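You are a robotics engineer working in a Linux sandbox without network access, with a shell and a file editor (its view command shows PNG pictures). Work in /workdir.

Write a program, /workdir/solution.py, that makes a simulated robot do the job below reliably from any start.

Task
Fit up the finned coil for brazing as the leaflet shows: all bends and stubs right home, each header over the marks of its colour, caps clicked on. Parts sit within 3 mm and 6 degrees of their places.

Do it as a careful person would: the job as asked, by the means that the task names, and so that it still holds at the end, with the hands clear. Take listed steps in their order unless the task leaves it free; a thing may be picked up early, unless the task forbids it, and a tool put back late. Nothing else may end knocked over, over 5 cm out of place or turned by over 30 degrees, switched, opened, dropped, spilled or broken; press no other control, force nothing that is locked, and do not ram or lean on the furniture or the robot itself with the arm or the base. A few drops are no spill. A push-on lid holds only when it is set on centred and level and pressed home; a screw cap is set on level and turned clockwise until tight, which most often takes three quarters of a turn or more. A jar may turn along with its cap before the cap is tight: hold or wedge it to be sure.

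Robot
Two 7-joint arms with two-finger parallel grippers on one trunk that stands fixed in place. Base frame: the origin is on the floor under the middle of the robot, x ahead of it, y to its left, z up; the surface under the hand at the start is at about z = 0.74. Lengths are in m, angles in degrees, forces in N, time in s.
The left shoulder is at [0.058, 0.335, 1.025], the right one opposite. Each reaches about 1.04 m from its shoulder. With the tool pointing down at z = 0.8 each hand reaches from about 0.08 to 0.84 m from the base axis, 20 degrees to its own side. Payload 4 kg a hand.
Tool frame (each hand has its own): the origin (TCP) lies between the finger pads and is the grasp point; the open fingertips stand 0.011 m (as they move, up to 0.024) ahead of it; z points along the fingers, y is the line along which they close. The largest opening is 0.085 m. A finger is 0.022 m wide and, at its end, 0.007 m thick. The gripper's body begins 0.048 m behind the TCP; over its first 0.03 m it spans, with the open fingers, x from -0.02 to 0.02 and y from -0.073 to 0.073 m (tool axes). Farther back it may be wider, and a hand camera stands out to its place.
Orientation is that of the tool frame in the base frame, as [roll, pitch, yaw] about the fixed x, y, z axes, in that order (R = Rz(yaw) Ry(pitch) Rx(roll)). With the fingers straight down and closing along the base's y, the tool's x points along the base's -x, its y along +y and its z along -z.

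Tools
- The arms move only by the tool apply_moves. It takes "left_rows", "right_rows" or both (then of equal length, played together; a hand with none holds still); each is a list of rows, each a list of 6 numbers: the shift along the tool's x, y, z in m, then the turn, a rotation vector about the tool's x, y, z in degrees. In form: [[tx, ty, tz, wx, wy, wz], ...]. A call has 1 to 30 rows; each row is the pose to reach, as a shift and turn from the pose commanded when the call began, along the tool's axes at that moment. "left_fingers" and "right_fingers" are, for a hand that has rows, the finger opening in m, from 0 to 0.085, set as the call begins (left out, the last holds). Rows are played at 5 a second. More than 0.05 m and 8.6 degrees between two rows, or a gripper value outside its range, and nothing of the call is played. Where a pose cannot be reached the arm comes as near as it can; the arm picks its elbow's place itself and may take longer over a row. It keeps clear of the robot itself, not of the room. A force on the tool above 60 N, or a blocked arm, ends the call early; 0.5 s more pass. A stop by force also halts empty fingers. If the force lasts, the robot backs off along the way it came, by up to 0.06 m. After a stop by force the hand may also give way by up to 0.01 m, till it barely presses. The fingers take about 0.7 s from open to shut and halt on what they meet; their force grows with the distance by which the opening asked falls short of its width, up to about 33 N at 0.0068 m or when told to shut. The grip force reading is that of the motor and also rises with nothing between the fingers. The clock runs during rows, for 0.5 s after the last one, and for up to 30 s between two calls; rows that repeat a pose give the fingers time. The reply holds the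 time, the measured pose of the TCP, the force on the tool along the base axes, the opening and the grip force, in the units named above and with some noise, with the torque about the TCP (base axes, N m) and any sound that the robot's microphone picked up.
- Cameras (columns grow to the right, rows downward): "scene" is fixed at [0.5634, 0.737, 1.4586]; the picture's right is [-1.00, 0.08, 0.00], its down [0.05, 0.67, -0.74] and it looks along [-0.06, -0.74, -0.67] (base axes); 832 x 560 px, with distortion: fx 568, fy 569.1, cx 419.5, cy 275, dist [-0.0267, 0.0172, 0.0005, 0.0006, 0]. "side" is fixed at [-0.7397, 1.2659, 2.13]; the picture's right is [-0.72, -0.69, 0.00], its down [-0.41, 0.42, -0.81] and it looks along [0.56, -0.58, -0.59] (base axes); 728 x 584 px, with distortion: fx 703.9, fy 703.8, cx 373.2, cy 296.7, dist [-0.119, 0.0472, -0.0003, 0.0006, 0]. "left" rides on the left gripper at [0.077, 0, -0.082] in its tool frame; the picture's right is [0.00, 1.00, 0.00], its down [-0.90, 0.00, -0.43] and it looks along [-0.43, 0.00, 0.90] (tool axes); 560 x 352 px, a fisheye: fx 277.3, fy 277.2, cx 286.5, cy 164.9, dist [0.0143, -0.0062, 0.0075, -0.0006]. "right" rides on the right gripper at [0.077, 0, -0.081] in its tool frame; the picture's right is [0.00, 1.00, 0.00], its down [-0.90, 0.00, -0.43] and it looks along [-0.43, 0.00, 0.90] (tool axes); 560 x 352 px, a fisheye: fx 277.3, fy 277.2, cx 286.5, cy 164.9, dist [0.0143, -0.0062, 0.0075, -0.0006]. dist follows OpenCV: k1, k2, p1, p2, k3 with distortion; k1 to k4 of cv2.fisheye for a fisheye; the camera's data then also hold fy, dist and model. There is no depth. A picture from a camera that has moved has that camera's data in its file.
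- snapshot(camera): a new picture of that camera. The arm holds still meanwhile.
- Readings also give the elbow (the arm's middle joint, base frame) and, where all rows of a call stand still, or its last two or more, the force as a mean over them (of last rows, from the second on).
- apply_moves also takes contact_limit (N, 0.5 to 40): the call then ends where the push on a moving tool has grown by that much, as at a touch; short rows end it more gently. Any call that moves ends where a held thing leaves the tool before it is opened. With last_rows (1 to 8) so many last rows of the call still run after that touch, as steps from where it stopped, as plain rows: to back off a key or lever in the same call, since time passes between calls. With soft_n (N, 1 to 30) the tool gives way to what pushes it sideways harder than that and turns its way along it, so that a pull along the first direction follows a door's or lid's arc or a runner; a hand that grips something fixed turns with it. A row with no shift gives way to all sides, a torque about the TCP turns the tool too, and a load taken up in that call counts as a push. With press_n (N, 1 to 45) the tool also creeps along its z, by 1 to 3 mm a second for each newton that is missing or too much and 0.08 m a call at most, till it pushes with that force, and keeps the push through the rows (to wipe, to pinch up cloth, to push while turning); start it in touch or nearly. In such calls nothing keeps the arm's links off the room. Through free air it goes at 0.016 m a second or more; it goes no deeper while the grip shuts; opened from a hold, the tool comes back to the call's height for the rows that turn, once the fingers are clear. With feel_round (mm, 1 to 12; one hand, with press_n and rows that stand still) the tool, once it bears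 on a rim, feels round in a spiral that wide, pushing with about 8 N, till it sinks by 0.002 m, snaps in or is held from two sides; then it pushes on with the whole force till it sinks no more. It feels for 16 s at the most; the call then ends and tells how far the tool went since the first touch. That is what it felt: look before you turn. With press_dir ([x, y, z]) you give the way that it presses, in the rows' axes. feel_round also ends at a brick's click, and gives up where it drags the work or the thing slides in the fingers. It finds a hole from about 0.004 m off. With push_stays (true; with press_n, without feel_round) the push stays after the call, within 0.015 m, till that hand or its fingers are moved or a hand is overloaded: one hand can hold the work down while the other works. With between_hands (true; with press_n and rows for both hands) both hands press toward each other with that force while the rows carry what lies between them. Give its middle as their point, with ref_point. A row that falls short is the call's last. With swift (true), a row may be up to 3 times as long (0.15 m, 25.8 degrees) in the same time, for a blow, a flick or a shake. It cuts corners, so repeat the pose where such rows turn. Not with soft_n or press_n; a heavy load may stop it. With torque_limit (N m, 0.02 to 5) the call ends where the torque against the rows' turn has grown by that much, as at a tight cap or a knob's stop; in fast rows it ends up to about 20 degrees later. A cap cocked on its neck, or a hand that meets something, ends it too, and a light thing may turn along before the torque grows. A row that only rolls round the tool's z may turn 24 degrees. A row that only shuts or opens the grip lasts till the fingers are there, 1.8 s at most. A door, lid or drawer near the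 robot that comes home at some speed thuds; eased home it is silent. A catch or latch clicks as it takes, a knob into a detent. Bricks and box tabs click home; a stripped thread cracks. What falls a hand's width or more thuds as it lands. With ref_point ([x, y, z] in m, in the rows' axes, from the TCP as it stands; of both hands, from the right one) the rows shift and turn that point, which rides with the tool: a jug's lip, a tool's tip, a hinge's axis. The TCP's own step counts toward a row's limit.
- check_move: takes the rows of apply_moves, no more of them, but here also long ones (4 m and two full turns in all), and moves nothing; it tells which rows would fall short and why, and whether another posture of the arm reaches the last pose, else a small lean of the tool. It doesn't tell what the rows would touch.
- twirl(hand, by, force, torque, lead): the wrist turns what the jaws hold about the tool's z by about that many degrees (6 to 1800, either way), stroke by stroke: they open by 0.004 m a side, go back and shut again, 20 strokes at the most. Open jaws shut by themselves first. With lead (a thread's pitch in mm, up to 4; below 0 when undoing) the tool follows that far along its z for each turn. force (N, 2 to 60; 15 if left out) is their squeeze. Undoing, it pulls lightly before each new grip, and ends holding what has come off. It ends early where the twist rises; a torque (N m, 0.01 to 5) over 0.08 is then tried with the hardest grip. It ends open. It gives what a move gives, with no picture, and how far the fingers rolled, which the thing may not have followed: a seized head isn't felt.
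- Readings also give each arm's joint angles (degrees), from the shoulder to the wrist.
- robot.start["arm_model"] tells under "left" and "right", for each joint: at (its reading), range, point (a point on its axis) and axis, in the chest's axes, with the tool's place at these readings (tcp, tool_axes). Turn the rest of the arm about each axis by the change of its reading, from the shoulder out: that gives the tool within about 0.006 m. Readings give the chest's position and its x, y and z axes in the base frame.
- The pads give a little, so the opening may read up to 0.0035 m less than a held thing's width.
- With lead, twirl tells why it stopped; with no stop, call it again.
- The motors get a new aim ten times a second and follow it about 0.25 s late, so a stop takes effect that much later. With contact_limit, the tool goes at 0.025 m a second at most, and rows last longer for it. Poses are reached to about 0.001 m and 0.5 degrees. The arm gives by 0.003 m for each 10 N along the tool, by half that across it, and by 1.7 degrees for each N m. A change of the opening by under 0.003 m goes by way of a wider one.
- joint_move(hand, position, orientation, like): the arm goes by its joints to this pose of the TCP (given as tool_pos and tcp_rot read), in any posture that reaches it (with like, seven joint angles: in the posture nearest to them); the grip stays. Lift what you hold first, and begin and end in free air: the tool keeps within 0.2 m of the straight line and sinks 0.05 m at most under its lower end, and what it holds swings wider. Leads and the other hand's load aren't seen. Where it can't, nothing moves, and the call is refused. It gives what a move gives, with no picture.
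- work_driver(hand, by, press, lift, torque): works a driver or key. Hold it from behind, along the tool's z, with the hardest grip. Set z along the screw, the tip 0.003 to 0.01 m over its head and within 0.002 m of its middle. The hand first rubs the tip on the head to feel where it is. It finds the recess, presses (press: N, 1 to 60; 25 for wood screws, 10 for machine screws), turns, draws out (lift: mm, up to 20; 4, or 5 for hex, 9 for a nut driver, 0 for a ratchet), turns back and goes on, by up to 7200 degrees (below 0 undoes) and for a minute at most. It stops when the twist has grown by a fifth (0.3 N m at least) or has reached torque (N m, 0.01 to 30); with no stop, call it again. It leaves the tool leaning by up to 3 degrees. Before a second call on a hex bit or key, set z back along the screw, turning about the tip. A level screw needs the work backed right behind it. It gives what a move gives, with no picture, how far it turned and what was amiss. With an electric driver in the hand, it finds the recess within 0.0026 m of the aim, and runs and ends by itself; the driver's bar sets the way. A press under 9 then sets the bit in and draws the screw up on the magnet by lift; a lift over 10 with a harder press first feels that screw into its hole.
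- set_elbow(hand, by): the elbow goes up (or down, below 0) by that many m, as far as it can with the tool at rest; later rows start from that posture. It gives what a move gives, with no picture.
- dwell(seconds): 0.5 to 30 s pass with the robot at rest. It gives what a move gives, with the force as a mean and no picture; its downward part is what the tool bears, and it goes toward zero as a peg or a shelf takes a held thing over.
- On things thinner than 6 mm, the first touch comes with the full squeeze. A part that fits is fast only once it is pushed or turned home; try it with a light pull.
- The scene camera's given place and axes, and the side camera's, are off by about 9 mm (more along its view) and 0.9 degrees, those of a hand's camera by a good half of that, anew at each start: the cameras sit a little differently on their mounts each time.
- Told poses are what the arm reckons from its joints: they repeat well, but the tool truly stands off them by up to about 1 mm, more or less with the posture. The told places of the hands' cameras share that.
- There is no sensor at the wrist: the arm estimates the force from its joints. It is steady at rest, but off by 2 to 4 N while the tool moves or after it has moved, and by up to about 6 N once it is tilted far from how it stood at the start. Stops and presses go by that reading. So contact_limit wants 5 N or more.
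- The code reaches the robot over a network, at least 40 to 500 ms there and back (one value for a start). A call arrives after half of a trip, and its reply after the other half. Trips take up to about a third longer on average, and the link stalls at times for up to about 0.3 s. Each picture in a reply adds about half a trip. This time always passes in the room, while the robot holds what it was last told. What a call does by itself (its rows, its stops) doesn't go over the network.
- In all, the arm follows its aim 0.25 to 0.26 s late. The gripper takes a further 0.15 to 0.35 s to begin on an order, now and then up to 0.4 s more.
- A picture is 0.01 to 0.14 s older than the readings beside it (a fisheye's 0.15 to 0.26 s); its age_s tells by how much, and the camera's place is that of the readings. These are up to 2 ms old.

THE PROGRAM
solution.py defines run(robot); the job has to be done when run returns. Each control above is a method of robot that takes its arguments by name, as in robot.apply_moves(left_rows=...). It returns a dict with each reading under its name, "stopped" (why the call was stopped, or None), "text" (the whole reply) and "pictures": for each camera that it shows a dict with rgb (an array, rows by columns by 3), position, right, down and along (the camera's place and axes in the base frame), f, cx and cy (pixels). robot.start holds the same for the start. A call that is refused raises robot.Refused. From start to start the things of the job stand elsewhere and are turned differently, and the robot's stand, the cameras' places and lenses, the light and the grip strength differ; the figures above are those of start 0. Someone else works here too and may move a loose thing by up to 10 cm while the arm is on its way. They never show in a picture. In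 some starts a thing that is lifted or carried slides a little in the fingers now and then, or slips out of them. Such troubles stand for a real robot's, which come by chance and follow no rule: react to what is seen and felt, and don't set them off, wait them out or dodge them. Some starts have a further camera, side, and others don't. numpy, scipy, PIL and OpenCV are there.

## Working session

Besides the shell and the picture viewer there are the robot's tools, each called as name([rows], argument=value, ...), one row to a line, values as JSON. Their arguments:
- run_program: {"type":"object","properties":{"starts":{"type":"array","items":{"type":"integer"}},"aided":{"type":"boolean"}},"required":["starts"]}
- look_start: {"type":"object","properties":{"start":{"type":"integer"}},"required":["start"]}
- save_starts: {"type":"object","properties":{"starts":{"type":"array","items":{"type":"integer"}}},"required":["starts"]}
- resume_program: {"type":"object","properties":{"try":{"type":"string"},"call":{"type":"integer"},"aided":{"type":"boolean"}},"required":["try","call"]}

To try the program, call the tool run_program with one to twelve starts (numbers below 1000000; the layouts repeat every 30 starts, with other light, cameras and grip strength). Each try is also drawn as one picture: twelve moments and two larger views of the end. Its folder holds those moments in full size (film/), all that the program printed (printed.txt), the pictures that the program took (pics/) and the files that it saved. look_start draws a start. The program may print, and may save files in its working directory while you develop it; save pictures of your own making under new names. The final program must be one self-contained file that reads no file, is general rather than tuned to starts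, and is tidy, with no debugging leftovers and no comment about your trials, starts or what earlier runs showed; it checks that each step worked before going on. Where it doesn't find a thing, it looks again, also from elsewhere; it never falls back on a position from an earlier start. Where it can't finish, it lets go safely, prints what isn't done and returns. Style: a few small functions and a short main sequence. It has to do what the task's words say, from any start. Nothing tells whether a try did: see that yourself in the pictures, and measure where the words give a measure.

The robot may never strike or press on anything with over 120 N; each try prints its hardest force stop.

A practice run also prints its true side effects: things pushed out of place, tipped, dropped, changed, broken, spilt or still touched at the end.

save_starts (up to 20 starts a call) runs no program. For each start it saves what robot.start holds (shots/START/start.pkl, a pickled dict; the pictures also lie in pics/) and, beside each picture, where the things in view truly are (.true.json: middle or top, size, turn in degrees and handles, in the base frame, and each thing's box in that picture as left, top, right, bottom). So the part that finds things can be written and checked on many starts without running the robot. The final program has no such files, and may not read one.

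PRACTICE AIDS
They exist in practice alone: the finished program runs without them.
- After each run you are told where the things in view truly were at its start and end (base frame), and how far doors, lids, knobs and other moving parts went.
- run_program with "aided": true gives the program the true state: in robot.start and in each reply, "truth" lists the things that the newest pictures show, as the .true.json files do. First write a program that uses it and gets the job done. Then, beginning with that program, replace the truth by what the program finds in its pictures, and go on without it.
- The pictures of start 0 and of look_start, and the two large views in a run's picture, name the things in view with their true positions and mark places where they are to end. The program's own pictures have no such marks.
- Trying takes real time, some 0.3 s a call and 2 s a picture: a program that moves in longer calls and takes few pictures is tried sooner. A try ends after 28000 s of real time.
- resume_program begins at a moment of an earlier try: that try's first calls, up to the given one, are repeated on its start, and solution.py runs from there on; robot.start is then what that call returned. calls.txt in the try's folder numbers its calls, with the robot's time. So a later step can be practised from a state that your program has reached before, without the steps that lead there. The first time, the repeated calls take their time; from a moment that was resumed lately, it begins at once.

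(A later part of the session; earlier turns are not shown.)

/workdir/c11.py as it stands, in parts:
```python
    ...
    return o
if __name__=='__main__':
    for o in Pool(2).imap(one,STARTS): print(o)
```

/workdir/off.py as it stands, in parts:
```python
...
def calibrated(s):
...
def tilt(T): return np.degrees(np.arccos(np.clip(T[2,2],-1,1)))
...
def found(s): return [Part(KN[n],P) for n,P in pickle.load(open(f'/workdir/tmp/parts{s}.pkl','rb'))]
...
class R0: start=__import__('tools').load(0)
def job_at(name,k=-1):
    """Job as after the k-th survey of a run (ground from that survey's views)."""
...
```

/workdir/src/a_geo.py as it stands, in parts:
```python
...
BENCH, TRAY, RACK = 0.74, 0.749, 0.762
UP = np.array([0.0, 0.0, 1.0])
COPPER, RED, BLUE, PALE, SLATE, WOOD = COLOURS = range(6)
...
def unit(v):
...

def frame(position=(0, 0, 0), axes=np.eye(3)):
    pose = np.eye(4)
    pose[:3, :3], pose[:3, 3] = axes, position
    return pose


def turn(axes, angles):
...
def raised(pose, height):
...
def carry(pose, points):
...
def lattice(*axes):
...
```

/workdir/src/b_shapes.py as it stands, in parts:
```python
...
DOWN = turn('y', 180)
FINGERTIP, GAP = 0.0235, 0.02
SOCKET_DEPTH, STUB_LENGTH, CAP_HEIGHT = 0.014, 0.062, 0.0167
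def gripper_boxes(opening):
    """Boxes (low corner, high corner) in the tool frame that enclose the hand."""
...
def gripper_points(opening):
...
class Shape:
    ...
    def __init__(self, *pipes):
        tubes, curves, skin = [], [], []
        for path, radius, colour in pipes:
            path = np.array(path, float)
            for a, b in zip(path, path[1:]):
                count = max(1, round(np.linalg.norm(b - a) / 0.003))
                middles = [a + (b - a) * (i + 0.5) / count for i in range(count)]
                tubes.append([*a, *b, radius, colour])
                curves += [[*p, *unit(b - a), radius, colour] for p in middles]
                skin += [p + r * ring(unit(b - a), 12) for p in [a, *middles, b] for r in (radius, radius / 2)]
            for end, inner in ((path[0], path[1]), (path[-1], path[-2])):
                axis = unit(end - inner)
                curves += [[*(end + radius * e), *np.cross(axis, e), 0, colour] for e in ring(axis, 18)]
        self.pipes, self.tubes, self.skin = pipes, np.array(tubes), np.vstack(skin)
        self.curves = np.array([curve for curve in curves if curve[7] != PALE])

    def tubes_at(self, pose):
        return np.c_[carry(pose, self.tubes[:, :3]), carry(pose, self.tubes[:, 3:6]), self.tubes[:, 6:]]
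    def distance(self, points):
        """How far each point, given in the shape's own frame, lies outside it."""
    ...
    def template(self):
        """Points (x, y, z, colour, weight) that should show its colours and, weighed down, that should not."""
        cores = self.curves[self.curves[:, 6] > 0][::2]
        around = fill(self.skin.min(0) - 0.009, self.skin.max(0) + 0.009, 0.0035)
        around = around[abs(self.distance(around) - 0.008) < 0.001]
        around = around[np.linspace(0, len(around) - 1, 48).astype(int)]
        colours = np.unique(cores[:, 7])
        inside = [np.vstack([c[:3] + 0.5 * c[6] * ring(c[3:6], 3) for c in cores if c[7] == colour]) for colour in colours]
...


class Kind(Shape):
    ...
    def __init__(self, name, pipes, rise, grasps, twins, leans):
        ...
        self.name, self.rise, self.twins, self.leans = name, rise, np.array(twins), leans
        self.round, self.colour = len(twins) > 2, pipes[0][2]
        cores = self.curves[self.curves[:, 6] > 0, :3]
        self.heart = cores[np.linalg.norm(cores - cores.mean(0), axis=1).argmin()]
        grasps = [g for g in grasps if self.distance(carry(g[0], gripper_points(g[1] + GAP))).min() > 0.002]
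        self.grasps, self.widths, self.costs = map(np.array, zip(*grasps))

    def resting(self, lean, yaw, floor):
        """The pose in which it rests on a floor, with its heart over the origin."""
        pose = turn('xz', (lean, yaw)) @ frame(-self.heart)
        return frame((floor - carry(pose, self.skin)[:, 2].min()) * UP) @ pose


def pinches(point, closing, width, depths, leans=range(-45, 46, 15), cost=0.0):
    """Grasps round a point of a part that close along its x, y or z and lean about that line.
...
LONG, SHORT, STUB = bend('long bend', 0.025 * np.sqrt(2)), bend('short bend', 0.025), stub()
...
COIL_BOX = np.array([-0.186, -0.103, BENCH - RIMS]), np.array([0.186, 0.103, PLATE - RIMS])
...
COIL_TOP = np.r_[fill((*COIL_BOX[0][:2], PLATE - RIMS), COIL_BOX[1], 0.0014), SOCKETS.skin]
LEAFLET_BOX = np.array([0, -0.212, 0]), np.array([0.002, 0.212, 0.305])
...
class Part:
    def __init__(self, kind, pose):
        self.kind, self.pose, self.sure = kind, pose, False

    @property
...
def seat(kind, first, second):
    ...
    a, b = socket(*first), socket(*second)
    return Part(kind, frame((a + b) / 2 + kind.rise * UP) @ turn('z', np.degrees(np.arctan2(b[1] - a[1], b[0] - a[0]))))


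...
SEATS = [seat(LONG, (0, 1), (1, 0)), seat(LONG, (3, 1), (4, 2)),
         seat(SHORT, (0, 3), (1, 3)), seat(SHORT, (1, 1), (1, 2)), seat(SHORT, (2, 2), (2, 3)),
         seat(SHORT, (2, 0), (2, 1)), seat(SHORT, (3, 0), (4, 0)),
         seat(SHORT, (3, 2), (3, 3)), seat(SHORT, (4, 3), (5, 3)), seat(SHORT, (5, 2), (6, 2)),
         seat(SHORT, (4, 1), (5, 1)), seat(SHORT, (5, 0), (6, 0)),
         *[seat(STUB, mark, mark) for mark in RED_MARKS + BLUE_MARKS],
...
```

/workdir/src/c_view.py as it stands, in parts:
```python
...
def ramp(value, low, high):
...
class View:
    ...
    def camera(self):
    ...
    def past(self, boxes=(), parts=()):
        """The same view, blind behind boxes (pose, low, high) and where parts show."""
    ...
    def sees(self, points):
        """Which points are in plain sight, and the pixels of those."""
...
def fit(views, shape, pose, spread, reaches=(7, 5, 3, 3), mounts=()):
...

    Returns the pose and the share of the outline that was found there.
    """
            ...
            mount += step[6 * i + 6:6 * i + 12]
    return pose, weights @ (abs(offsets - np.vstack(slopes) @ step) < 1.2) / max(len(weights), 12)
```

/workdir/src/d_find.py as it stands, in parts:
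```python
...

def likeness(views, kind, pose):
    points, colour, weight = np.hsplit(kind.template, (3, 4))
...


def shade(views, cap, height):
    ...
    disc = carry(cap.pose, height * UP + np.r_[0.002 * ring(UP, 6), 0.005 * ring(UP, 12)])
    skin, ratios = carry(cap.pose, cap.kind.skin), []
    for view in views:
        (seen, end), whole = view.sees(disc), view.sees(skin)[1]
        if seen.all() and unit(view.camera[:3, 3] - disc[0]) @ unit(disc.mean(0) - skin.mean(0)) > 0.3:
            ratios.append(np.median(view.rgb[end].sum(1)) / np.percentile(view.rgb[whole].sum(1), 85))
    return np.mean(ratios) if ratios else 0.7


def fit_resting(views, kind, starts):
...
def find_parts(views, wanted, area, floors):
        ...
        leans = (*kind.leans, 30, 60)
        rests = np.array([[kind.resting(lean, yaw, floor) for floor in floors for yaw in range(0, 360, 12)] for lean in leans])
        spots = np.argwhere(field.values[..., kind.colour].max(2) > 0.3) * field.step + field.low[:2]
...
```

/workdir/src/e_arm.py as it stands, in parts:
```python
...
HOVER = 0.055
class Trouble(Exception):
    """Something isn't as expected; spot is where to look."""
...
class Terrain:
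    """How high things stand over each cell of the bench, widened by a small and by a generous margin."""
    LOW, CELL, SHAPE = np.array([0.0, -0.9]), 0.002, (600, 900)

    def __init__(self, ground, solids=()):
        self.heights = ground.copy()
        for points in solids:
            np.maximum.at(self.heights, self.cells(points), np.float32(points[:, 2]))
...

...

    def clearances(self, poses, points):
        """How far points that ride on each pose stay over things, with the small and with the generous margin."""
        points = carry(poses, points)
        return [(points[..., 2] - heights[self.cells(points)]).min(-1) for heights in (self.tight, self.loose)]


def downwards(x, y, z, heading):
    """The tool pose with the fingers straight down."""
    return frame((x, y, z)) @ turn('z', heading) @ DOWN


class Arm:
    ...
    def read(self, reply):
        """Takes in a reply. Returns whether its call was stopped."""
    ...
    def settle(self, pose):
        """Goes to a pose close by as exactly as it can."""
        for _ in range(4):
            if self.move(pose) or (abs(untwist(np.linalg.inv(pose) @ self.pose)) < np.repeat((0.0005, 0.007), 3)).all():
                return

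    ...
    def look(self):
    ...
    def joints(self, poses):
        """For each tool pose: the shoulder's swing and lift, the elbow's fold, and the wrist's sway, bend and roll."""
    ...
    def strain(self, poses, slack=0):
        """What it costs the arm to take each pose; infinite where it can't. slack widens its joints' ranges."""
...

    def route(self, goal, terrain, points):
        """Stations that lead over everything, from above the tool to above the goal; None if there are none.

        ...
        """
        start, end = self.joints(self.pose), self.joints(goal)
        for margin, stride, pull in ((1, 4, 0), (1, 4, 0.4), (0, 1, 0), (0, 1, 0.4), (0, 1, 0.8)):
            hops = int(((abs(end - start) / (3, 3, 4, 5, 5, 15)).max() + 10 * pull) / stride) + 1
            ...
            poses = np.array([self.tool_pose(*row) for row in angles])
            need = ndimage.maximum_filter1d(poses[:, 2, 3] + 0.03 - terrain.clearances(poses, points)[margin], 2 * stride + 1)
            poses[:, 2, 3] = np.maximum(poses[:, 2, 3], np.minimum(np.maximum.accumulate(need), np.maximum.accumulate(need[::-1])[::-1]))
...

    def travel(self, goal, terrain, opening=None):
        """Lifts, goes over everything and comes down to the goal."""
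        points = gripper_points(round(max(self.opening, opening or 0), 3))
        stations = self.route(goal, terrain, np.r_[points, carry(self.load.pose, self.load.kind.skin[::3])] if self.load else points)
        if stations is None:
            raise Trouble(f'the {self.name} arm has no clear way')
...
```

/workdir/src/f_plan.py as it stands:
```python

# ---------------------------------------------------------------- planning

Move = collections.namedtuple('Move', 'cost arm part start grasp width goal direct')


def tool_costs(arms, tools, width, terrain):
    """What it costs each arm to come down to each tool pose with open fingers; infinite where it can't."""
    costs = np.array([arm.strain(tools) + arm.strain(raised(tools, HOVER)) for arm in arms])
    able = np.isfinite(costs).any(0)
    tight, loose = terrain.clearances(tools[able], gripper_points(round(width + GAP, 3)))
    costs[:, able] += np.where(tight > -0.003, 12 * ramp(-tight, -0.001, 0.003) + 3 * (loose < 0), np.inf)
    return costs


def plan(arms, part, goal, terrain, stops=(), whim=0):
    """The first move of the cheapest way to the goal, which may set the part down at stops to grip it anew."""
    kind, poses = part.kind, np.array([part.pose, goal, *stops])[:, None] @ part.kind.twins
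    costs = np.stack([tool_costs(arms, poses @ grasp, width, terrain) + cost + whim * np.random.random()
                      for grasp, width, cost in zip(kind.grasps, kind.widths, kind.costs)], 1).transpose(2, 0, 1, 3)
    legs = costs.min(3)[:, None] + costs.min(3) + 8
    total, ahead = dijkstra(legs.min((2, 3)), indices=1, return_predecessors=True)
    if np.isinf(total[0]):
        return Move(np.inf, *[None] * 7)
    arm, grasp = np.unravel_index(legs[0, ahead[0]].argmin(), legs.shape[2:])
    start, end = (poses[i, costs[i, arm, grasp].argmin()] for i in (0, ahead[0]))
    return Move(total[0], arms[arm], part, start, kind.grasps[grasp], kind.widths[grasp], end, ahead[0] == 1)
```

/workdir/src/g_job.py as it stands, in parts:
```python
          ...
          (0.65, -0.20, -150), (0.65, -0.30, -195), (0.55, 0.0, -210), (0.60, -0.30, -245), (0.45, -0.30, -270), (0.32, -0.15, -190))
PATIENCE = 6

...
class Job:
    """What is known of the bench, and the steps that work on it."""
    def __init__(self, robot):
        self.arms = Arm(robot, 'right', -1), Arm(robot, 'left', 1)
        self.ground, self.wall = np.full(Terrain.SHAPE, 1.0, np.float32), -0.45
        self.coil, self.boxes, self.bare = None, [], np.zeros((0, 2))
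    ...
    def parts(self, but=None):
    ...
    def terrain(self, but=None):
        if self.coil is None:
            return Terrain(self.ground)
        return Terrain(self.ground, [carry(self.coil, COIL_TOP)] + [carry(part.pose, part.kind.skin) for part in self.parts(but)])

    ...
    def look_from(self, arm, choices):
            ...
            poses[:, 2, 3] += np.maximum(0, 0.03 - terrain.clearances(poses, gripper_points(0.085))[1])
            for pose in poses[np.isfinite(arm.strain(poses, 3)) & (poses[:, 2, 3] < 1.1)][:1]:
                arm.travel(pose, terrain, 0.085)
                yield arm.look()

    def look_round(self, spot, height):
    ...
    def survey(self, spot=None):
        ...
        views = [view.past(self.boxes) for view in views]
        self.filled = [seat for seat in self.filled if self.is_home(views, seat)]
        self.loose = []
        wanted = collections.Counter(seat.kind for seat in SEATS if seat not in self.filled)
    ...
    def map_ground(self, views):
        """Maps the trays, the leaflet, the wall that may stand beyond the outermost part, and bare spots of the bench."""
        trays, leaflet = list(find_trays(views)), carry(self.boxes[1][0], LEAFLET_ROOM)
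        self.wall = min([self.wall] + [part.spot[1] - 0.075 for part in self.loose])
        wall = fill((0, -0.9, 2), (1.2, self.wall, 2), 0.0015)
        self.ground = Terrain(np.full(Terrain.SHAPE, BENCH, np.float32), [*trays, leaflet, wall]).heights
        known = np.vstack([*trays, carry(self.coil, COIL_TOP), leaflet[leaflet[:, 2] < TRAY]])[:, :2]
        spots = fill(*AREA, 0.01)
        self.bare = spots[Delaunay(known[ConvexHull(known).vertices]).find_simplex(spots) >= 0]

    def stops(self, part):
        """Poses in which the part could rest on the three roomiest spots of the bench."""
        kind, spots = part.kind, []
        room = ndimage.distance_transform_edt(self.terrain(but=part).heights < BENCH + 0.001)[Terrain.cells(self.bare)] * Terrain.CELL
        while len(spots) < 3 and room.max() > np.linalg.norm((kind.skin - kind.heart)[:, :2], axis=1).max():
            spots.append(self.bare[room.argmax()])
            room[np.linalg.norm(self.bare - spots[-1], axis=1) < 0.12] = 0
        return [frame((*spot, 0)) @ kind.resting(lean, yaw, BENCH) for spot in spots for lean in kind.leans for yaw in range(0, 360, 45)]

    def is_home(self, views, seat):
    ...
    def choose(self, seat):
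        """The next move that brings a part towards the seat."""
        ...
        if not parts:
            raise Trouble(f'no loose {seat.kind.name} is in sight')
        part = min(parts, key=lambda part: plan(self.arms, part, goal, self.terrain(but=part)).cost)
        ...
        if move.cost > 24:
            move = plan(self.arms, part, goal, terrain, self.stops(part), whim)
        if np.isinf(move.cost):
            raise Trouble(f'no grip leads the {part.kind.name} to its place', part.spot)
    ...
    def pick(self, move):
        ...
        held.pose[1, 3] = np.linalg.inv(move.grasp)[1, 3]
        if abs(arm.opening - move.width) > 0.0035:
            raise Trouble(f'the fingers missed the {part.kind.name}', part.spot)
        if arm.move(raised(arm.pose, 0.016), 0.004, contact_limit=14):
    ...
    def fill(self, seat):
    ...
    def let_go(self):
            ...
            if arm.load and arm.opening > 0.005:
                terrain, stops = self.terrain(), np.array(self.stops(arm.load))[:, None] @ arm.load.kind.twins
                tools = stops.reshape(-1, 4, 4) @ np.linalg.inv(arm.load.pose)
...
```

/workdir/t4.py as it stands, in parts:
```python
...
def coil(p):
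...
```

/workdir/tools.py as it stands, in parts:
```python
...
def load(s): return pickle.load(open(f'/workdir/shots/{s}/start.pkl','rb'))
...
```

```bash
cd /workdir; cp -r src old/src_2100; python - <<'EOF'
import re
def sub(f,a,b,n=1):
    s=open(f).read(); assert s.count(a)>=1,(f,a); assert n!=1 or s.count(a)==1,(f,a,s.count(a)); open(f,'w').write(s.replace(a,b))
# shapes
f='src/b_shapes.py'
sub(f,"FINGERTIP, GAP = 0.0235, 0.02","FINGERTIP, GAP = 0.0235, 0.016")
sub(f,"""        self.round, self.colour = len(twins) > 2, pipes[0][2]
        cores = self.curves[self.curves[:, 6] > 0, :3]
        self.heart = cores[np.linalg.norm(cores - cores.mean(0), axis=1).argmin()]
        grasps = [g for g in grasps if self.distance(carry(g[0], gripper_points(g[1] + GAP))).min() > 0.002]
        self.grasps, self.widths, self.costs = map(np.array, zip(*grasps))
""","""        self.colour, self.grasps, cores = pipes[0][2], self.usable(grasps), self.cores[:, :3]
        self.heart = cores[np.linalg.norm(cores - cores.mean(0), axis=1).argmin()]

    def usable(self, grasps):
        return [grasp for grasp in grasps if self.distance(carry(grasp[0], gripper_points(round(grasp[1] + GAP, 3)))).min() > 0.002]

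    def lowered(self, pose, floor):
        \"\"\"The pose as it is turned, set on a floor with its heart over the origin.\"\"\"
        pose = frame(axes=pose[:3, :3]) @ frame(-self.heart)
        return raised(pose, floor - carry(pose, self.skin)[:, 2].min())
""")
sub(f,'''
    def resting(self, lean, yaw, floor):
        """The pose in which it rests on a floor, with its heart over the origin."""
        pose = turn('xz', (lean, yaw)) @ frame(-self.heart)
        return frame((floor - carry(pose, self.skin)[:, 2].min()) * UP) @ pose
''','')
sub(f,"""if curve[7] != PALE])
""","""if curve[7] != PALE])
        self.cores = self.curves[self.curves[:, 6] > 0]
""")
sub(f,"cores = self.curves[self.curves[:, 6] > 0][::2]\n","cores = self.cores[::2]\n")
sub(f,'''    def __init__(self, kind, pose):
        self.kind, self.pose, self.sure = kind, pose, False
''','''    def __init__(self, kind, pose, sockets=()):
        self.kind, self.pose, self.sockets, self.sure = kind, pose, set(sockets), False
''')
sub(f,"np.degrees(np.arctan2(b[1] - a[1], b[0] - a[0]))))","bearing(b - a)), (first, second))")
f='src/a_geo.py'
sub(f,'''def frame(position''','''def bearing(v):
    return np.degrees(np.arctan2(v[1], v[0]))


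def frame(position''')
# view
f='src/c_view.py'
sub(f,"Returns the pose and the share of the outline that was found there.","Returns the pose and the share of the outline that was found there; just under a half where none of it is in sight.")
sub(f,"return pose, weights @ (abs(offsets - np.vstack(slopes) @ step) < 1.2) / max(len(weights), 12)","return pose, (weights @ (abs(offsets - np.vstack(slopes) @ step) < 1.2) + 4.7) / (len(weights) + 10)")
# find
f='src/d_find.py'
sub(f,"kind.resting(lean, yaw, floor)","kind.lowered(turn('xz', (lean, yaw)), floor)")
sub(f,'''def likeness(''','''def find_wall(views, start):
    """The y of the bench's end at the wall: the clearest step in colour to the right of start."""
    ys, steps = np.arange(-0.8, start, 0.003), []
    points = lattice(np.arange(0.4, 0.85, 0.01), ys, [BENCH])
    for view in views:
        tones, (seen, pixels) = np.ma.masked_all(points.shape), view.sees(points)
        tones[seen] = np.log(view.rgb[pixels] + 4)
        tones = tones.reshape(-1, len(ys), 3)
        steps.append(tones[:, 4:] - tones[:, :-4])
    clarity = np.linalg.norm(np.ma.median(np.ma.vstack(steps), axis=0).filled(0), axis=1)
    return ys[clarity.argmax() + 2] if clarity.max() > 0.15 else start - 0.03


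def likeness(''')
sub(f,'''    skin, ratios = carry(cap.pose, cap.kind.skin), []
    for view in views:
        (seen, end), whole = view.sees(disc), view.sees(skin)[1]
        if seen.all() and unit(view.camera[:3, 3] - disc[0]) @ unit(disc.mean(0) - skin.mean(0)) > 0.3:
            ratios.append(np.median(view.rgb[end].sum(1)) / np.percentile(view.rgb[whole].sum(1), 85))
    return np.mean(ratios) if ratios else 0.7
''','''    skin, ratios = carry(cap.pose, cap.kind.skin), []
    facing = unit(disc.mean(0) - skin.mean(0))
    for view in views:
        (seen, end), whole = view.sees(disc), view.sees(skin)[1]
        if seen.all() and unit(view.camera[:3, 3] - disc[0]) @ facing > 0.3:
            ratios.append(np.median(view.rgb[end].sum(1)) / np.percentile(view.rgb[whole].sum(1), 85))
    return np.mean(ratios) / (0.6 + 0.4 * facing[2]) if ratios else 0.7
''')
# arm
f='src/e_arm.py'
sub(f,'''    """How high things stand over each cell of the bench, widened by a small and by a generous margin."""''','''    """How high things stand over each cell of the bench, widened by a small and by a generous margin, and the wall's y."""''')
sub(f,'''    def __init__(self, ground, solids=()):
        self.heights = ground.copy()
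''','''    def __init__(self, ground, wall, solids=()):
        self.heights, self.wall = np.full(self.SHAPE, ground, np.float32), wall
''')
sub(f,'''for heights in (self.tight, self.loose)]
''','''for heights in (self.tight, self.loose)]

    def leeway(self, poses, points):
        """How far they stay off the wall, and off the window sill that stands out of it."""
        points = carry(poses, points)
        return (points[..., 1] - self.wall - 0.01 - 0.04 * ramp(points[..., 2], 1.04, 1.08)).min(-1)
''')
sub(f,'''            need = ndimage''','''            leeway = terrain.leeway(poses, points)
            poses[1:-1, 1, 3] += ndimage.maximum_filter1d(min(0.02, leeway[0], leeway[-1]) - leeway, 2 * stride + 1)[1:-1].clip(0)
            need = ndimage''')
sub(f,'''    def route(self, goal, terrain, points):''','''    def route(self, goal, terrain, opening):''')
sub(f,'''        start, end = self.joints(self.pose), self.joints(goal)
''','''        start, end, points = self.joints(self.pose), self.joints(goal), gripper_points(round(max(self.opening, opening), 3))
        if self.load:
            points = np.r_[points, carry(self.load.pose, self.load.kind.skin[::3])]
''')
sub(f,'''        points = gripper_points(round(max(self.opening, opening or 0), 3))
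        stations = self.route(goal, terrain, np.r_[points, carry(self.load.pose, self.load.kind.skin[::3])] if self.load else points)
''','''        stations = self.route(goal, terrain, opening or 0)
''')
open('src/f_plan.py','w').write('''

# ---------------------------------------------------------------- planning

Move = collections.namedtuple('Move', 'cost arm part start grasp width goal direct')


def tool_costs(arms, tools, width, terrain, give=0.003):
    """What it costs each arm to come down to each tool pose with open fingers; infinite where it can't.

    The hand may seem to sink into things by up to give.
    """
    costs = np.array([arm.strain(tools) + arm.strain(raised(tools, HOVER)) for arm in arms])
    able, points = np.isfinite(costs).any(0), gripper_points(round(width + GAP, 3))
    (tight, loose), leeway = terrain.clearances(tools[able], points), terrain.leeway(raised(tools[able], HOVER), points[::5])
    costs[:, able] += np.where((tight > -give) & (leeway > 0), 3000 * (0.001 - tight).clip(0) + 3 * (loose < 0), np.inf)
    return costs


def first_move(arms, part, stages, grasps, terrain, whim, give=0.003):
    """The first move of the cheapest way from the first stage to the second, maybe by others. A stage is a choice of poses."""
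    costs = np.stack([tool_costs(arms, stages @ grasp, width, terrain, give) + cost + whim * np.random.random()
                      for grasp, width, cost in grasps], 1).transpose(2, 0, 1, 3)
    legs = costs.min(3)[:, None] + costs.min(3) + 8
    total, ahead = dijkstra(legs.min((2, 3)), indices=1, return_predecessors=True)
    if np.isinf(total[0]):
        return Move(np.inf, *[None] * 7)
    arm, grasp = np.unravel_index(legs[0, ahead[0]].argmin(), legs.shape[2:])
    start, end = (stages[i, costs[i, arm, grasp].argmin()] for i in (0, ahead[0]))
    return Move(total[0], arms[arm], part, start, *grasps[grasp][:2], end, ahead[0] == 1)


def plan(arms, part, goal, terrain, spots=(), whim=0):
    """The first move towards the goal. The part may be set down on one of the spots, to be gripped anew."""
    kind = part.kind
    stages = np.array([part.pose, goal, *kind.rests(spots)])[:, None] @ kind.twins
    return first_move(arms, part, stages, kind.grasps, terrain, whim)


def plan_rescue(arms, part, terrain, spots, whim):
    """A move that pinches the part from above, across any stretch of it, and brings it to one of the spots as it lies."""
    kind, grasps = part.kind, []
    for core in kind.cores[1::3]:
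        point, along = carry(part.pose, core[:3])[0], part.pose[:3, :3] @ core[3:6]
        for heading in bearing(along) + np.arange(0, 360, 180 if abs(along[2]) < 0.9 else 45):
            place = np.linalg.inv(part.pose) @ frame(point) @ turn('z', heading)
            grasps += [(place @ grasp, width, cost + 30 * np.linalg.norm(core[:3] - kind.heart))
                       for grasp, width, cost in pinches((0, 0, 0), 'y', 2 * core[6], (0.006, 0.002), range(-40, 41, 20))]
    goals = [frame((*spot, 0)) @ kind.lowered(turn('z', yaw) @ part.pose, BENCH) for spot in spots for yaw in range(0, 360, 90)]
    stages = np.array([[part.pose] * len(goals), goals])
    return first_move(arms, part, stages, kind.usable(grasps), terrain, whim, 0.012)._replace(direct=False)
''')
f='src/b_shapes.py'
sub(f,'''        return raised(pose, floor - carry(pose, self.skin)[:, 2].min())
''','''        return raised(pose, floor - carry(pose, self.skin)[:, 2].min())

    def rests(self, spots):
        """Poses in which it could rest on these spots of the bench."""
        return [frame((*spot, 0)) @ self.lowered(turn('xz', (lean, yaw)), BENCH)
                for spot in spots for lean in self.leans for yaw in range(0, 360, 45)]
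''')
f='src/g_job.py'
sub(f,"self.ground, self.wall = np.full(Terrain.SHAPE, 1.0, np.float32), -0.45","self.ground, self.wall = 1.0, -0.45")
sub(f,"return Terrain(self.ground)","return Terrain(self.ground, self.wall)")
sub(f,"return Terrain(self.ground, [carry(self.coil, COIL_TOP)] + [carry(part.pose, part.kind.skin) for part in self.parts(but)])",
 "solids = [carry(part.pose, part.kind.skin) for part in self.parts(but)]\n        return Terrain(self.ground, self.wall, [carry(self.coil, COIL_TOP), *solids])")
sub(f,'''            for pose in poses[np.isfinite(arm.strain(poses, 3)) & (poses[:, 2, 3] < 1.1)][:1]:
                arm.travel(pose, terrain, 0.085)
                yield arm.look()
''','''            able = np.isfinite(arm.strain(poses, 3)) & (poses[:, 2, 3] < 1.1) & (terrain.leeway(poses, gripper_points(0.085)) > 0)
            for pose in poses[able]:
                if arm.route(pose, terrain, 0.085) is not None:
                    arm.travel(pose, terrain, 0.085)
                    yield arm.look()
                    break
''')
sub(f,"        self.filled = [seat for seat in self.filled if self.is_home(views, seat)]\n","""        for seat in self.filled[::-1]:
            covered = any(seat.sockets & other.sockets for other in self.filled[self.filled.index(seat) + 1:])
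            if not covered and not self.is_home(views, seat):
                self.filled.remove(seat)
""")
sub(f,'''"""Maps the trays, the leaflet, the wall that may stand beyond the outermost part, and bare spots of the bench."""''','''"""Maps the trays, the leaflet, the wall, and spots that are sure to lie on the bench."""''')
sub(f,'''        self.wall = min([self.wall] + [part.spot[1] - 0.075 for part in self.loose])
        wall = fill((0, -0.9, 2), (1.2, self.wall, 2), 0.0015)
        self.ground = Terrain(np.full(Terrain.SHAPE, BENCH, np.float32), [*trays, leaflet, wall]).heights
        known = np.vstack([*trays, carry(self.coil, COIL_TOP), leaflet[leaflet[:, 2] < TRAY]])[:, :2]
''','''        known = np.vstack([*trays, carry(self.coil, COIL_TOP), leaflet[leaflet[:, 2] < TRAY]])[:, :2]
        self.wall = find_wall(views, min(known[:, 1].min() - 0.02, -0.42))
        self.ground = Terrain(BENCH, self.wall, [*trays, leaflet]).heights
''')
sub(f,'''    def stops(self, part):
        """Poses in which the part could rest on the three roomiest spots of the bench."""
        kind, spots = part.kind, []
''','''    def free_spots(self, part):
        """The three roomiest spots of the bench, as far as they take the part."""
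        kind, spots = part.kind, []
''')
sub(f,"while len(spots) < 3 and room.max() > np.linalg.norm((kind.skin - kind.heart)[:, :2], axis=1).max():","while not spots or len(spots) < 3 and room.max() > np.linalg.norm(kind.skin - kind.heart, axis=1).max():")
sub(f,"        return [frame((*spot, 0)) @ kind.resting(lean, yaw, BENCH) for spot in spots for lean in kind.leans for yaw in range(0, 360, 45)]\n","        return spots\n")
sub(f,'''            move = plan(self.arms, part, goal, terrain, self.stops(part), whim)
''','''            move = plan(self.arms, part, goal, terrain, self.free_spots(part), whim)
        if move.cost > 70:
            move = plan_rescue(self.arms, part, terrain, self.free_spots(part), whim)
''')
sub(f,"            raise Trouble(f'no loose {seat.kind.name} is in sight')","            raise Trouble(f'no loose {seat.kind.name} is in sight', self.coil[:2, 3] + np.random.uniform(-0.22, 0.22, 2))")
sub(f,"        if abs(arm.opening - move.width) > 0.0035:\n            raise Trouble(f'the fingers missed","        if not -0.0035 < arm.opening - move.width < 0.006:\n            raise Trouble(f'the fingers missed")
sub(f,"        if abs(arm.opening - move.width) > 0.0035:\n            raise Trouble(f'the {load","        if arm.opening < move.width - 0.0035:\n            raise Trouble(f'the {load")
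sub(f,"for _ in range(4):\n            move = self.choose","for _ in range(6):\n            move = self.choose")
sub(f,"np.array(self.stops(arm.load))[:, None]","np.array(arm.load.kind.rests(self.free_spots(arm.load)))[:, None]")
sub(f,"PATIENCE = 6","PATIENCE = 14")
EOF
cat > c12.py <<'EOF'
from off import *
def simulate(J,tag):
    J.inspect=lambda p:None; o=f'{tag} wall {J.wall:.2f}:'; t0=time.time()
    for seat in [s for s in SEATS if s not in J.filled]:
        for i in range(6):
            try: m=J.choose(seat)
            except Trouble as e:
                o+=f' FAIL({e})'; [J.loose.remove(p) for p in [p for p in J.loose if p.kind is seat.kind][:1]]; break
            a=m.arm; ter=J.terrain(); a.pose=a.rest; a.opening=m.width; a.load=None
            r1=a.route(raised(m.start@m.grasp,HOVER),ter,m.width+GAP); a.pose=raised(m.start@m.grasp,.016); J.loose.remove(m.part); a.load=Part(seat.kind,np.linalg.inv(m.grasp))
            r2=a.route(raised(m.goal@m.grasp,HOVER),J.terrain(),0); a.load=None; a.pose=raised(m.goal@m.grasp@frame(-.015*UP),.04)
            r3=a.route(a.rest,J.terrain(),.085); a.pose=a.rest
            l=[180-tilt(q@m.grasp) for q in (m.start,m.goal)]; bad=''.join(f' NOROUTE{i+1}' for i,r in enumerate((r1,r2,r3)) if r is None)
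            if m.cost>14 or bad or not m.direct: o+=f' {SEATS.index(seat)}{a.name[0]}:{m.cost:.0f}({l[0]:.0f}/{l[1]:.0f}){"" if m.direct else "R"}{bad}'
            if m.direct: break
            J.loose.append(Part(seat.kind,m.goal))
        J.filled.append(seat)
    print(o,f'{time.time()-t0:.0f}s',flush=True)
if __name__=='__main__':
  for s in sys.argv[1:]:
    if '_' in s:
        n,k=(s+':0').split(':')[:2]; J=job_at(n,int(k))[0]
    else:
        s=int(s); V,T,Lf=calibrated(s); J=Job(R0); J.coil=T; J.boxes=[(T,*COIL_BOX),(Lf,*LEAFLET_BOX)]; J.loose=found(s)
        J.map_ground([v.past(J.boxes,J.loose) for v in V])
    simulate(J,s)
EOF
sed -i '/J.wall=min(\[-0.45\]/d' off.py; rm tmp/g_*; (python c12.py 0 1 3 5 6 8 10 12 > tmp/o1 2>&1 &  python c12.py 017_start2:1 017_start{7,9,14,17,21,29} 29 > tmp/o2 2>&1; wait); cat tmp/o1 tmp/o2
```

```text
0 wall -0.65: 18r:14(6/15) 5s
1 wall -0.55: 14r:33(0/0)R 14l:19(45/45) 15r:33(0/0)R 15l:19(45/45) 18r:17(12/30) 9s
3 wall -0.65: 15r:19(14/45) 18r:14(7/15) 6s
5 wall -0.65: 18r:18(15/15) 5s
6 wall -0.55: 16l:17(30/30) 18r:19(20/30) 5s
8 wall -0.55: 18r:16(30/30) 6s
10 wall -0.55: 16r:20(45/45) 18r:19(30/30) 5s
12 wall -0.60: 14r:21(39/45) FAIL(no grip leads the stub to its place) 17l:47(20/20)R 17l:32(9/5)R 17r:20(40/45) 18r:24(15/15) 9s
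017_start2:1 wall -0.65: 11l:9(0/0)R 11r:9(0/0)R 11r:9(0/0)R 11r:9(0/0)R 11r:9(0/0)R 11r:9(0/0)R 15r:33(0/0)R 15l:19(45/45) 18r:14(15/15) 11s
017_start7 wall -0.60: 15r:42(0/90) 6s
017_start9 wall -0.55: 11l:17(45/45) 18r:40(15/15)R 18l:19(45/45) 7s
017_start14 wall -0.50: 15r:33(45/45) 18r:9(20/20)R 18r:17(34/45) 9s
017_start17 wall -0.65: 18r:34(0/0)R 8s
017_start21 wall -0.59: 11l:13(0/0)R 11r:10(0/0)R 11r:10(0/0)R 11r:10(0/0)R 11r:10(0/0)R 11r:10(0/0)R 18r:23(30/30) 19r:15(0/0) 10s
017_start29 wall -0.50: 15r:23(37/45) 18l:14(15/15) 5s
29 wall -0.50: 15r:22(38/45) 18l:14(15/15) 5s
```

```bash
cd /workdir; cat > c22.py <<'EOF'
from off import *
def why(J,p,goal=None,spots=True):
    k=p.kind; ter=J.terrain(but=p); print(k.name,p.pose[:3,3],'tilt',round(tilt(p.pose)),'spots',np.round(J.free_spots(p),2).tolist())
    rests=np.array(k.rests(J.free_spots(p)))
    for g,w,c in k.grasps:
        tools=p.pose@k.twins@g; pts=gripper_points(round(w+GAP,3)); tight=ter.clearances(tools,pts)[0]; st=np.min([a.strain(tools)+a.strain(raised(tools,HOVER)) for a in J.arms],0)
        rc=tool_costs(J.arms,rests[:,None]@k.twins@g,w,ter).min((0,2)).reshape(-1,len(k.leans),8).min((0,2))
        gc=tool_costs(J.arms,goal@k.twins@g,w,ter).min(1) if goal is not None else None
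        print(f'  at {g[:3,3]+FINGERTIP*g[:3,2]} z {g[:3,2].round(1)} c {c:.1f} tight {tight.max()*1e3:.1f} reach {tight[np.isfinite(st)].max(initial=-1)*1e3:.1f} cost',tool_costs(J.arms,tools,w,ter).min(1).round(0),'rests',rc.round(0),'goal',gc.round(0))
if __name__=='__main__':
    J=job_at('017_start21',0)[0]; p=[p for p in J.loose if tilt(p.pose)>60][0]; J.filled=SEATS[:11]; J.loose=[q for q in J.loose if q is p or q.kind not in(LONG,SHORT)]
    why(J,p,J.coil@SEATS[11].pose)
    J=job_at('017_start7',0)[0]; p=[p for p in J.loose if tilt(p.pose)>60][0]; J.filled=SEATS[:15]; J.loose=[q for q in J.loose if q is p or q.kind not in(LONG,SHORT,STUB)]
    why(J,p,J.coil@SEATS[15].pose)
EOF
python c22.py
```

```text
short bend [0.746 0.415 0.747] tilt 90 spots [[0.83, -0.19], [0.45, 0.13], [0.45, -0.04]]
  at [0.012 0.    0.034] z [ 0.7  0.  -0.7] c 2.2 tight -62.9 reach -1000.0 cost [inf inf] rests [ 0. inf] goal [1. 4.]
  at [0.008 0.    0.038] z [ 0.7  0.  -0.7] c 3.8 tight -62.9 reach -1000.0 cost [inf inf] rests [ 0. inf] goal [1. 1.]
  at [0.009 0.    0.031] z [ 0.5  0.  -0.9] c 1.0 tight -62.9 reach -1000.0 cost [inf inf] rests [ 0. inf] goal [0. 0.]
  at [0.005 0.    0.036] z [ 0.5  0.  -0.9] c 2.5 tight -62.9 reach -1000.0 cost [inf inf] rests [ 0. inf] goal [0. 0.]
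  at [0.004 0.    0.03 ] z [ 0.3  0.  -1. ] c 0.2 tight -314.7 reach -1000.0 cost [inf inf] rests [ 0. inf] goal [0. 0.]
  at [0.003 0.    0.035] z [ 0.3  0.  -1. ] c 1.8 tight -317.7 reach -1000.0 cost [inf inf] rests [ 0. inf] goal [0. 0.]
  at [0.    0.    0.029] z [ 0.  0. -1.] c 0.0 tight -317.7 reach -1000.0 cost [inf inf] rests [ 0. inf] goal [0. 0.]
  at [0.    0.    0.035] z [ 0.  0. -1.] c 1.5 tight -317.7 reach -1000.0 cost [inf inf] rests [ 0. inf] goal [0. 0.]
  at [-0.004  0.     0.03 ] z [-0.3  0.  -1. ] c 0.2 tight -316.0 reach -1000.0 cost [inf inf] rests [ 0. inf] goal [0. 0.]
  at [-0.003  0.     0.035] z [-0.3  0.  -1. ] c 1.8 tight -317.7 reach -1000.0 cost [inf inf] rests [ 0. inf] goal [0. 0.]
  at [-0.008  0.     0.031] z [-0.5  0.  -0.9] c 1.0 tight -314.7 reach -1000.0 cost [inf inf] rests [ 0. inf] goal [0. 0.]
  at [-0.005  0.     0.036] z [-0.5  0.  -0.9] c 2.5 tight -310.7 reach -1000.0 cost [inf inf] rests [ 0. inf] goal [0. 0.]
  at [-0.012  0.     0.034] z [-0.7  0.  -0.7] c 2.2 tight -255.9 reach -1000.0 cost [inf inf] rests [ 2. inf] goal [1. 4.]
  at [-0.008  0.     0.038] z [-0.7  0.  -0.7] c 3.8 tight -259.3 reach -1000.0 cost [inf inf] rests [ 1. inf] goal [1. 1.]
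  at [-0.025  0.005  0.021] z [ 0.  1. -0.] c 3.0 tight 3.2 reach -1000.0 cost [inf inf] rests [inf  0.] goal [inf inf]
  at [-0.025 -0.005  0.021] z [-0. -1. -0.] c 3.0 tight -32.8 reach -32.8 cost [inf inf] rests [inf  0.] goal [inf inf]
  at [0.025 0.005 0.021] z [ 0.  1. -0.] c 3.0 tight 3.2 reach -1000.0 cost [inf inf] rests [inf  0.] goal [inf inf]
  at [ 0.025 -0.005  0.021] z [-0. -1. -0.] c 3.0 tight 3.2 reach 3.2 cost [inf  3.] rests [inf  0.] goal [inf inf]
stub [ 0.703 -0.382  0.75 ] tilt 90 spots [[0.81, -0.22], [0.75, -0.08], [0.73, 0.04]]
  at [0.013 0.    0.039] z [ 0.7  0.  -0.7] c 2.2 tight -9.7 reach -22.2 cost [inf inf] rests [ 1. inf] goal [0. 1.]
  at [0.008 0.    0.044] z [ 0.7  0.  -0.7] c 3.8 tight -4.7 reach -18.7 cost [inf inf] rests [ 1. inf] goal [0. 1.]
  at [0.009 0.    0.036] z [ 0.5  0.  -0.9] c 1.0 tight -7.9 reach -1000.0 cost [inf inf] rests [ 0. inf] goal [0. 0.]
  at [0.005 0.    0.042] z [ 0.5  0.  -0.9] c 2.5 tight -4.4 reach -1000.0 cost [inf inf] rests [ 0. inf] goal [0. 0.]
  at [0.005 0.    0.035] z [ 0.3  0.  -1. ] c 0.2 tight -20.6 reach -1000.0 cost [inf inf] rests [ 1. inf] goal [0. 1.]
  at [0.003 0.    0.041] z [ 0.3  0.  -1. ] c 1.8 tight -18.8 reach -1000.0 cost [inf inf] rests [ 1. inf] goal [0. 1.]
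  at [0.    0.    0.034] z [ 0.  0. -1.] c 0.0 tight -45.9 reach -1000.0 cost [inf inf] rests [inf inf] goal [ 0. inf]
  at [0.    0.    0.041] z [ 0.  0. -1.] c 1.5 tight -45.9 reach -1000.0 cost [inf inf] rests [inf inf] goal [ 0. inf]
  at [-0.005  0.     0.035] z [-0.3  0.  -1. ] c 0.2 tight -54.5 reach -1000.0 cost [inf inf] rests [ 0. inf] goal [0. 0.]
  at [-0.003  0.     0.041] z [-0.3  0.  -1. ] c 1.8 tight -53.6 reach -1000.0 cost [inf inf] rests [ 0. inf] goal [0. 0.]
  at [-0.009  0.     0.036] z [-0.5  0.  -0.9] c 1.0 tight -33.1 reach -1000.0 cost [inf inf] rests [ 0. inf] goal [0. 0.]
  at [-0.005  0.     0.042] z [-0.5  0.  -0.9] c 2.5 tight -29.6 reach -1000.0 cost [inf inf] rests [ 0. inf] goal [0. 0.]
  at [-0.013  0.     0.039] z [-0.7  0.  -0.7] c 2.2 tight -9.7 reach -22.2 cost [inf inf] rests [ 1. inf] goal [1. 1.]
  at [-0.008  0.     0.044] z [-0.7  0.  -0.7] c 3.8 tight -4.7 reach -18.7 cost [inf inf] rests [ 1. inf] goal [0. 1.]
  at [-0.001  0.     0.051] z [ 0.7  0.  -0.7] c 5.2 tight 4.5 reach -7.3 cost [inf inf] rests [1. 1.] goal [0. 1.]
  at [0.001 0.    0.051] z [-0.7  0.  -0.7] c 5.2 tight 4.5 reach -7.3 cost [inf inf] rests [1. 1.] goal [0. 1.]
  at [0.005 0.    0.05 ] z [ 1.  0. -0.] c 3.0 tight 6.2 reach -0.2 cost [ 7. inf] rests [inf  3.] goal [inf inf]
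  at [-0.005  0.     0.05 ] z [-1.  0. -0.] c 3.0 tight 6.2 reach 6.2 cost [ 1. inf] rests [inf  9.] goal [26. inf]
  at [-0.001  0.     0.041] z [ 0.7  0.  -0.7] c 5.2 tight 4.5 reach -7.3 cost [inf inf] rests [1. 1.] goal [0. 1.]
  at [0.001 0.    0.041] z [-0.7  0.  -0.7] c 5.2 tight 4.5 reach -7.3 cost [inf inf] rests [1. 1.] goal [0. 1.]
  at [0.005 0.    0.04 ] z [ 1.  0. -0.] c 3.0 tight 6.2 reach 6.2 cost [ 3. inf] rests [inf 13.] goal [inf inf]
  at [-0.005  0.     0.04 ] z [-1.  0. -0.] c 3.0 tight 6.2 reach 6.2 cost [ 1. inf] rests [inf 13.] goal [31. inf]
  at [-0.001  0.     0.031] z [ 0.7  0.  -0.7] c 5.2 tight 4.5 reach -7.3 cost [inf inf] rests [1. 1.] goal [0. 1.]
  at [0.001 0.    0.031] z [-0.7  0.  -0.7] c 5.2 tight 4.5 reach -7.3 cost [inf inf] rests [1. 1.] goal [1. 1.]
  at [0.005 0.    0.03 ] z [ 1.  0. -0.] c 3.0 tight 6.2 reach 6.2 cost [ 1. inf] rests [inf 13.] goal [inf inf]
  at [-0.005  0.     0.03 ] z [-1.  0. -0.] c 3.0 tight 6.2 reach 6.2 cost [ 1. inf] rests [inf 13.] goal [inf inf]
```

```bash
cd /workdir; cat > c23.py <<'EOF'
from off import *
for k,half in ((SHORT,.025),(LONG,.03536)):
  for h in (0.015,0.012,0.01):
    for lean in (45,55):
      g=pinches((half,0,h),'x',0.016,(-0.002,),(lean,),3)[0][0]
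      print(k.name,h,lean,[round(k.distance(carry(g,np.vstack([fill(lo,hi,.002) for lo,hi in gripper_boxes(w)[:6]]))).min()*1e3,1) for w in (.036,.032,.024,.016)],[round(k.distance(carry(g,gripper_points(w))).min()*1e3,1) for w in (.036,.032)])
EOF
python c23.py; grep -A8 "seat 11" runs/017_start21/dev.txt | cut -c1-200 | head -30
```

```text
short bend 0.015 45 [np.float64(1.7), np.float64(1.0), np.float64(-0.9), np.float64(-2.5)] [np.float64(2.2), np.float64(1.7)]
short bend 0.015 55 [np.float64(4.6), np.float64(3.7), np.float64(1.2), np.float64(-2.1)] [np.float64(4.9), np.float64(3.7)]
short bend 0.012 45 [np.float64(3.7), np.float64(3.0), np.float64(0.9), np.float64(-2.0)] [np.float64(3.8), np.float64(3.1)]
short bend 0.012 55 [np.float64(6.9), np.float64(5.6), np.float64(2.5), np.float64(-1.0)] [np.float64(7.1), np.float64(5.7)]
short bend 0.01 45 [np.float64(5.0), np.float64(4.3), np.float64(2.0), np.float64(-1.2)] [np.float64(5.0), np.float64(4.4)]
short bend 0.01 55 [np.float64(8.2), np.float64(6.5), np.float64(2.5), np.float64(-1.1)] [np.float64(8.4), np.float64(6.8)]
long bend 0.015 45 [np.float64(1.7), np.float64(1.0), np.float64(-0.9), np.float64(-2.6)] [np.float64(2.2), np.float64(1.7)]
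long bend 0.015 55 [np.float64(4.6), np.float64(3.7), np.float64(1.2), np.float64(-2.1)] [np.float64(4.9), np.float64(3.7)]
long bend 0.012 45 [np.float64(3.7), np.float64(3.0), np.float64(0.9), np.float64(-2.0)] [np.float64(3.8), np.float64(3.1)]
long bend 0.012 55 [np.float64(6.9), np.float64(5.6), np.float64(2.5), np.float64(-1.0)] [np.float64(7.1), np.float64(5.7)]
long bend 0.01 45 [np.float64(5.0), np.float64(4.3), np.float64(2.0), np.float64(-1.2)] [np.float64(5.0), np.float64(4.4)]
long bend 0.01 55 [np.float64(8.2), np.float64(6.5), np.float64(2.5), np.float64(-1.1)] [np.float64(8.4), np.float64(6.8)]
seat 11 short bend left cost 41.2 direct False from [0.7456 0.4136 0.7483] lean 90 tool lean 0/0 home z 0.7678 real 623
   pick short bend v51 share 0.83 d [ 0.2  0.2 -0.1 -0.  -0.  -0.7] gap 0.6
      921.8 pick/grip [0.7659 0.4387 0.7668] F [-1.5, -1.7, 1.2] w 0.0172  
   lower fill/set_down -0.5 off [0.1 0.5]
      948.0 set_down/release/grip [0.429  0.1055 0.7673] F [-1.6, -2.6, 1.9] w 0.0368  
   inspect short bend v52-56 lean 90 90 gap 4.6
seat 11 short bend left cost 24.6 direct True from [0.4551 0.0894 0.7484] lean 90 tool lean 45/45 home z 0.8630 real 676
   pick short bend v57 share 0.81 d [ 0.3  0.7 -0.2 -0.1  0.1  0.5] gap 1.0
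      1023.9 pick/grip [0.4276 0.1204 0.7668] F [0.2, -1.2, 3.0] w 0.016  
   insert coil v58 share 0.81 d [ 0.1  0.4  0.   0.  -0.  -0.1] 
   lower fill/insert 13.7 off [0.4 0.1]
   lower fill/insert 16.6 off [1.  0.2]
   lower fill/insert 13.9 off [ 0.4 -0.2]
      1072.5 insert/feel_in [ 0.5306 -0.0577  0.8706] F [-1.3, -2.1, 1.9] w 0.0155 in row 4 (left hand): it sank and bears again, or is held from two  
      1075.6 insert [ 0.5322 -0.0592  0.8683] F [0.4, -2.5, 1.1] w 0.016 in row 11 (left hand): the force on the tool changed by as much as  
```

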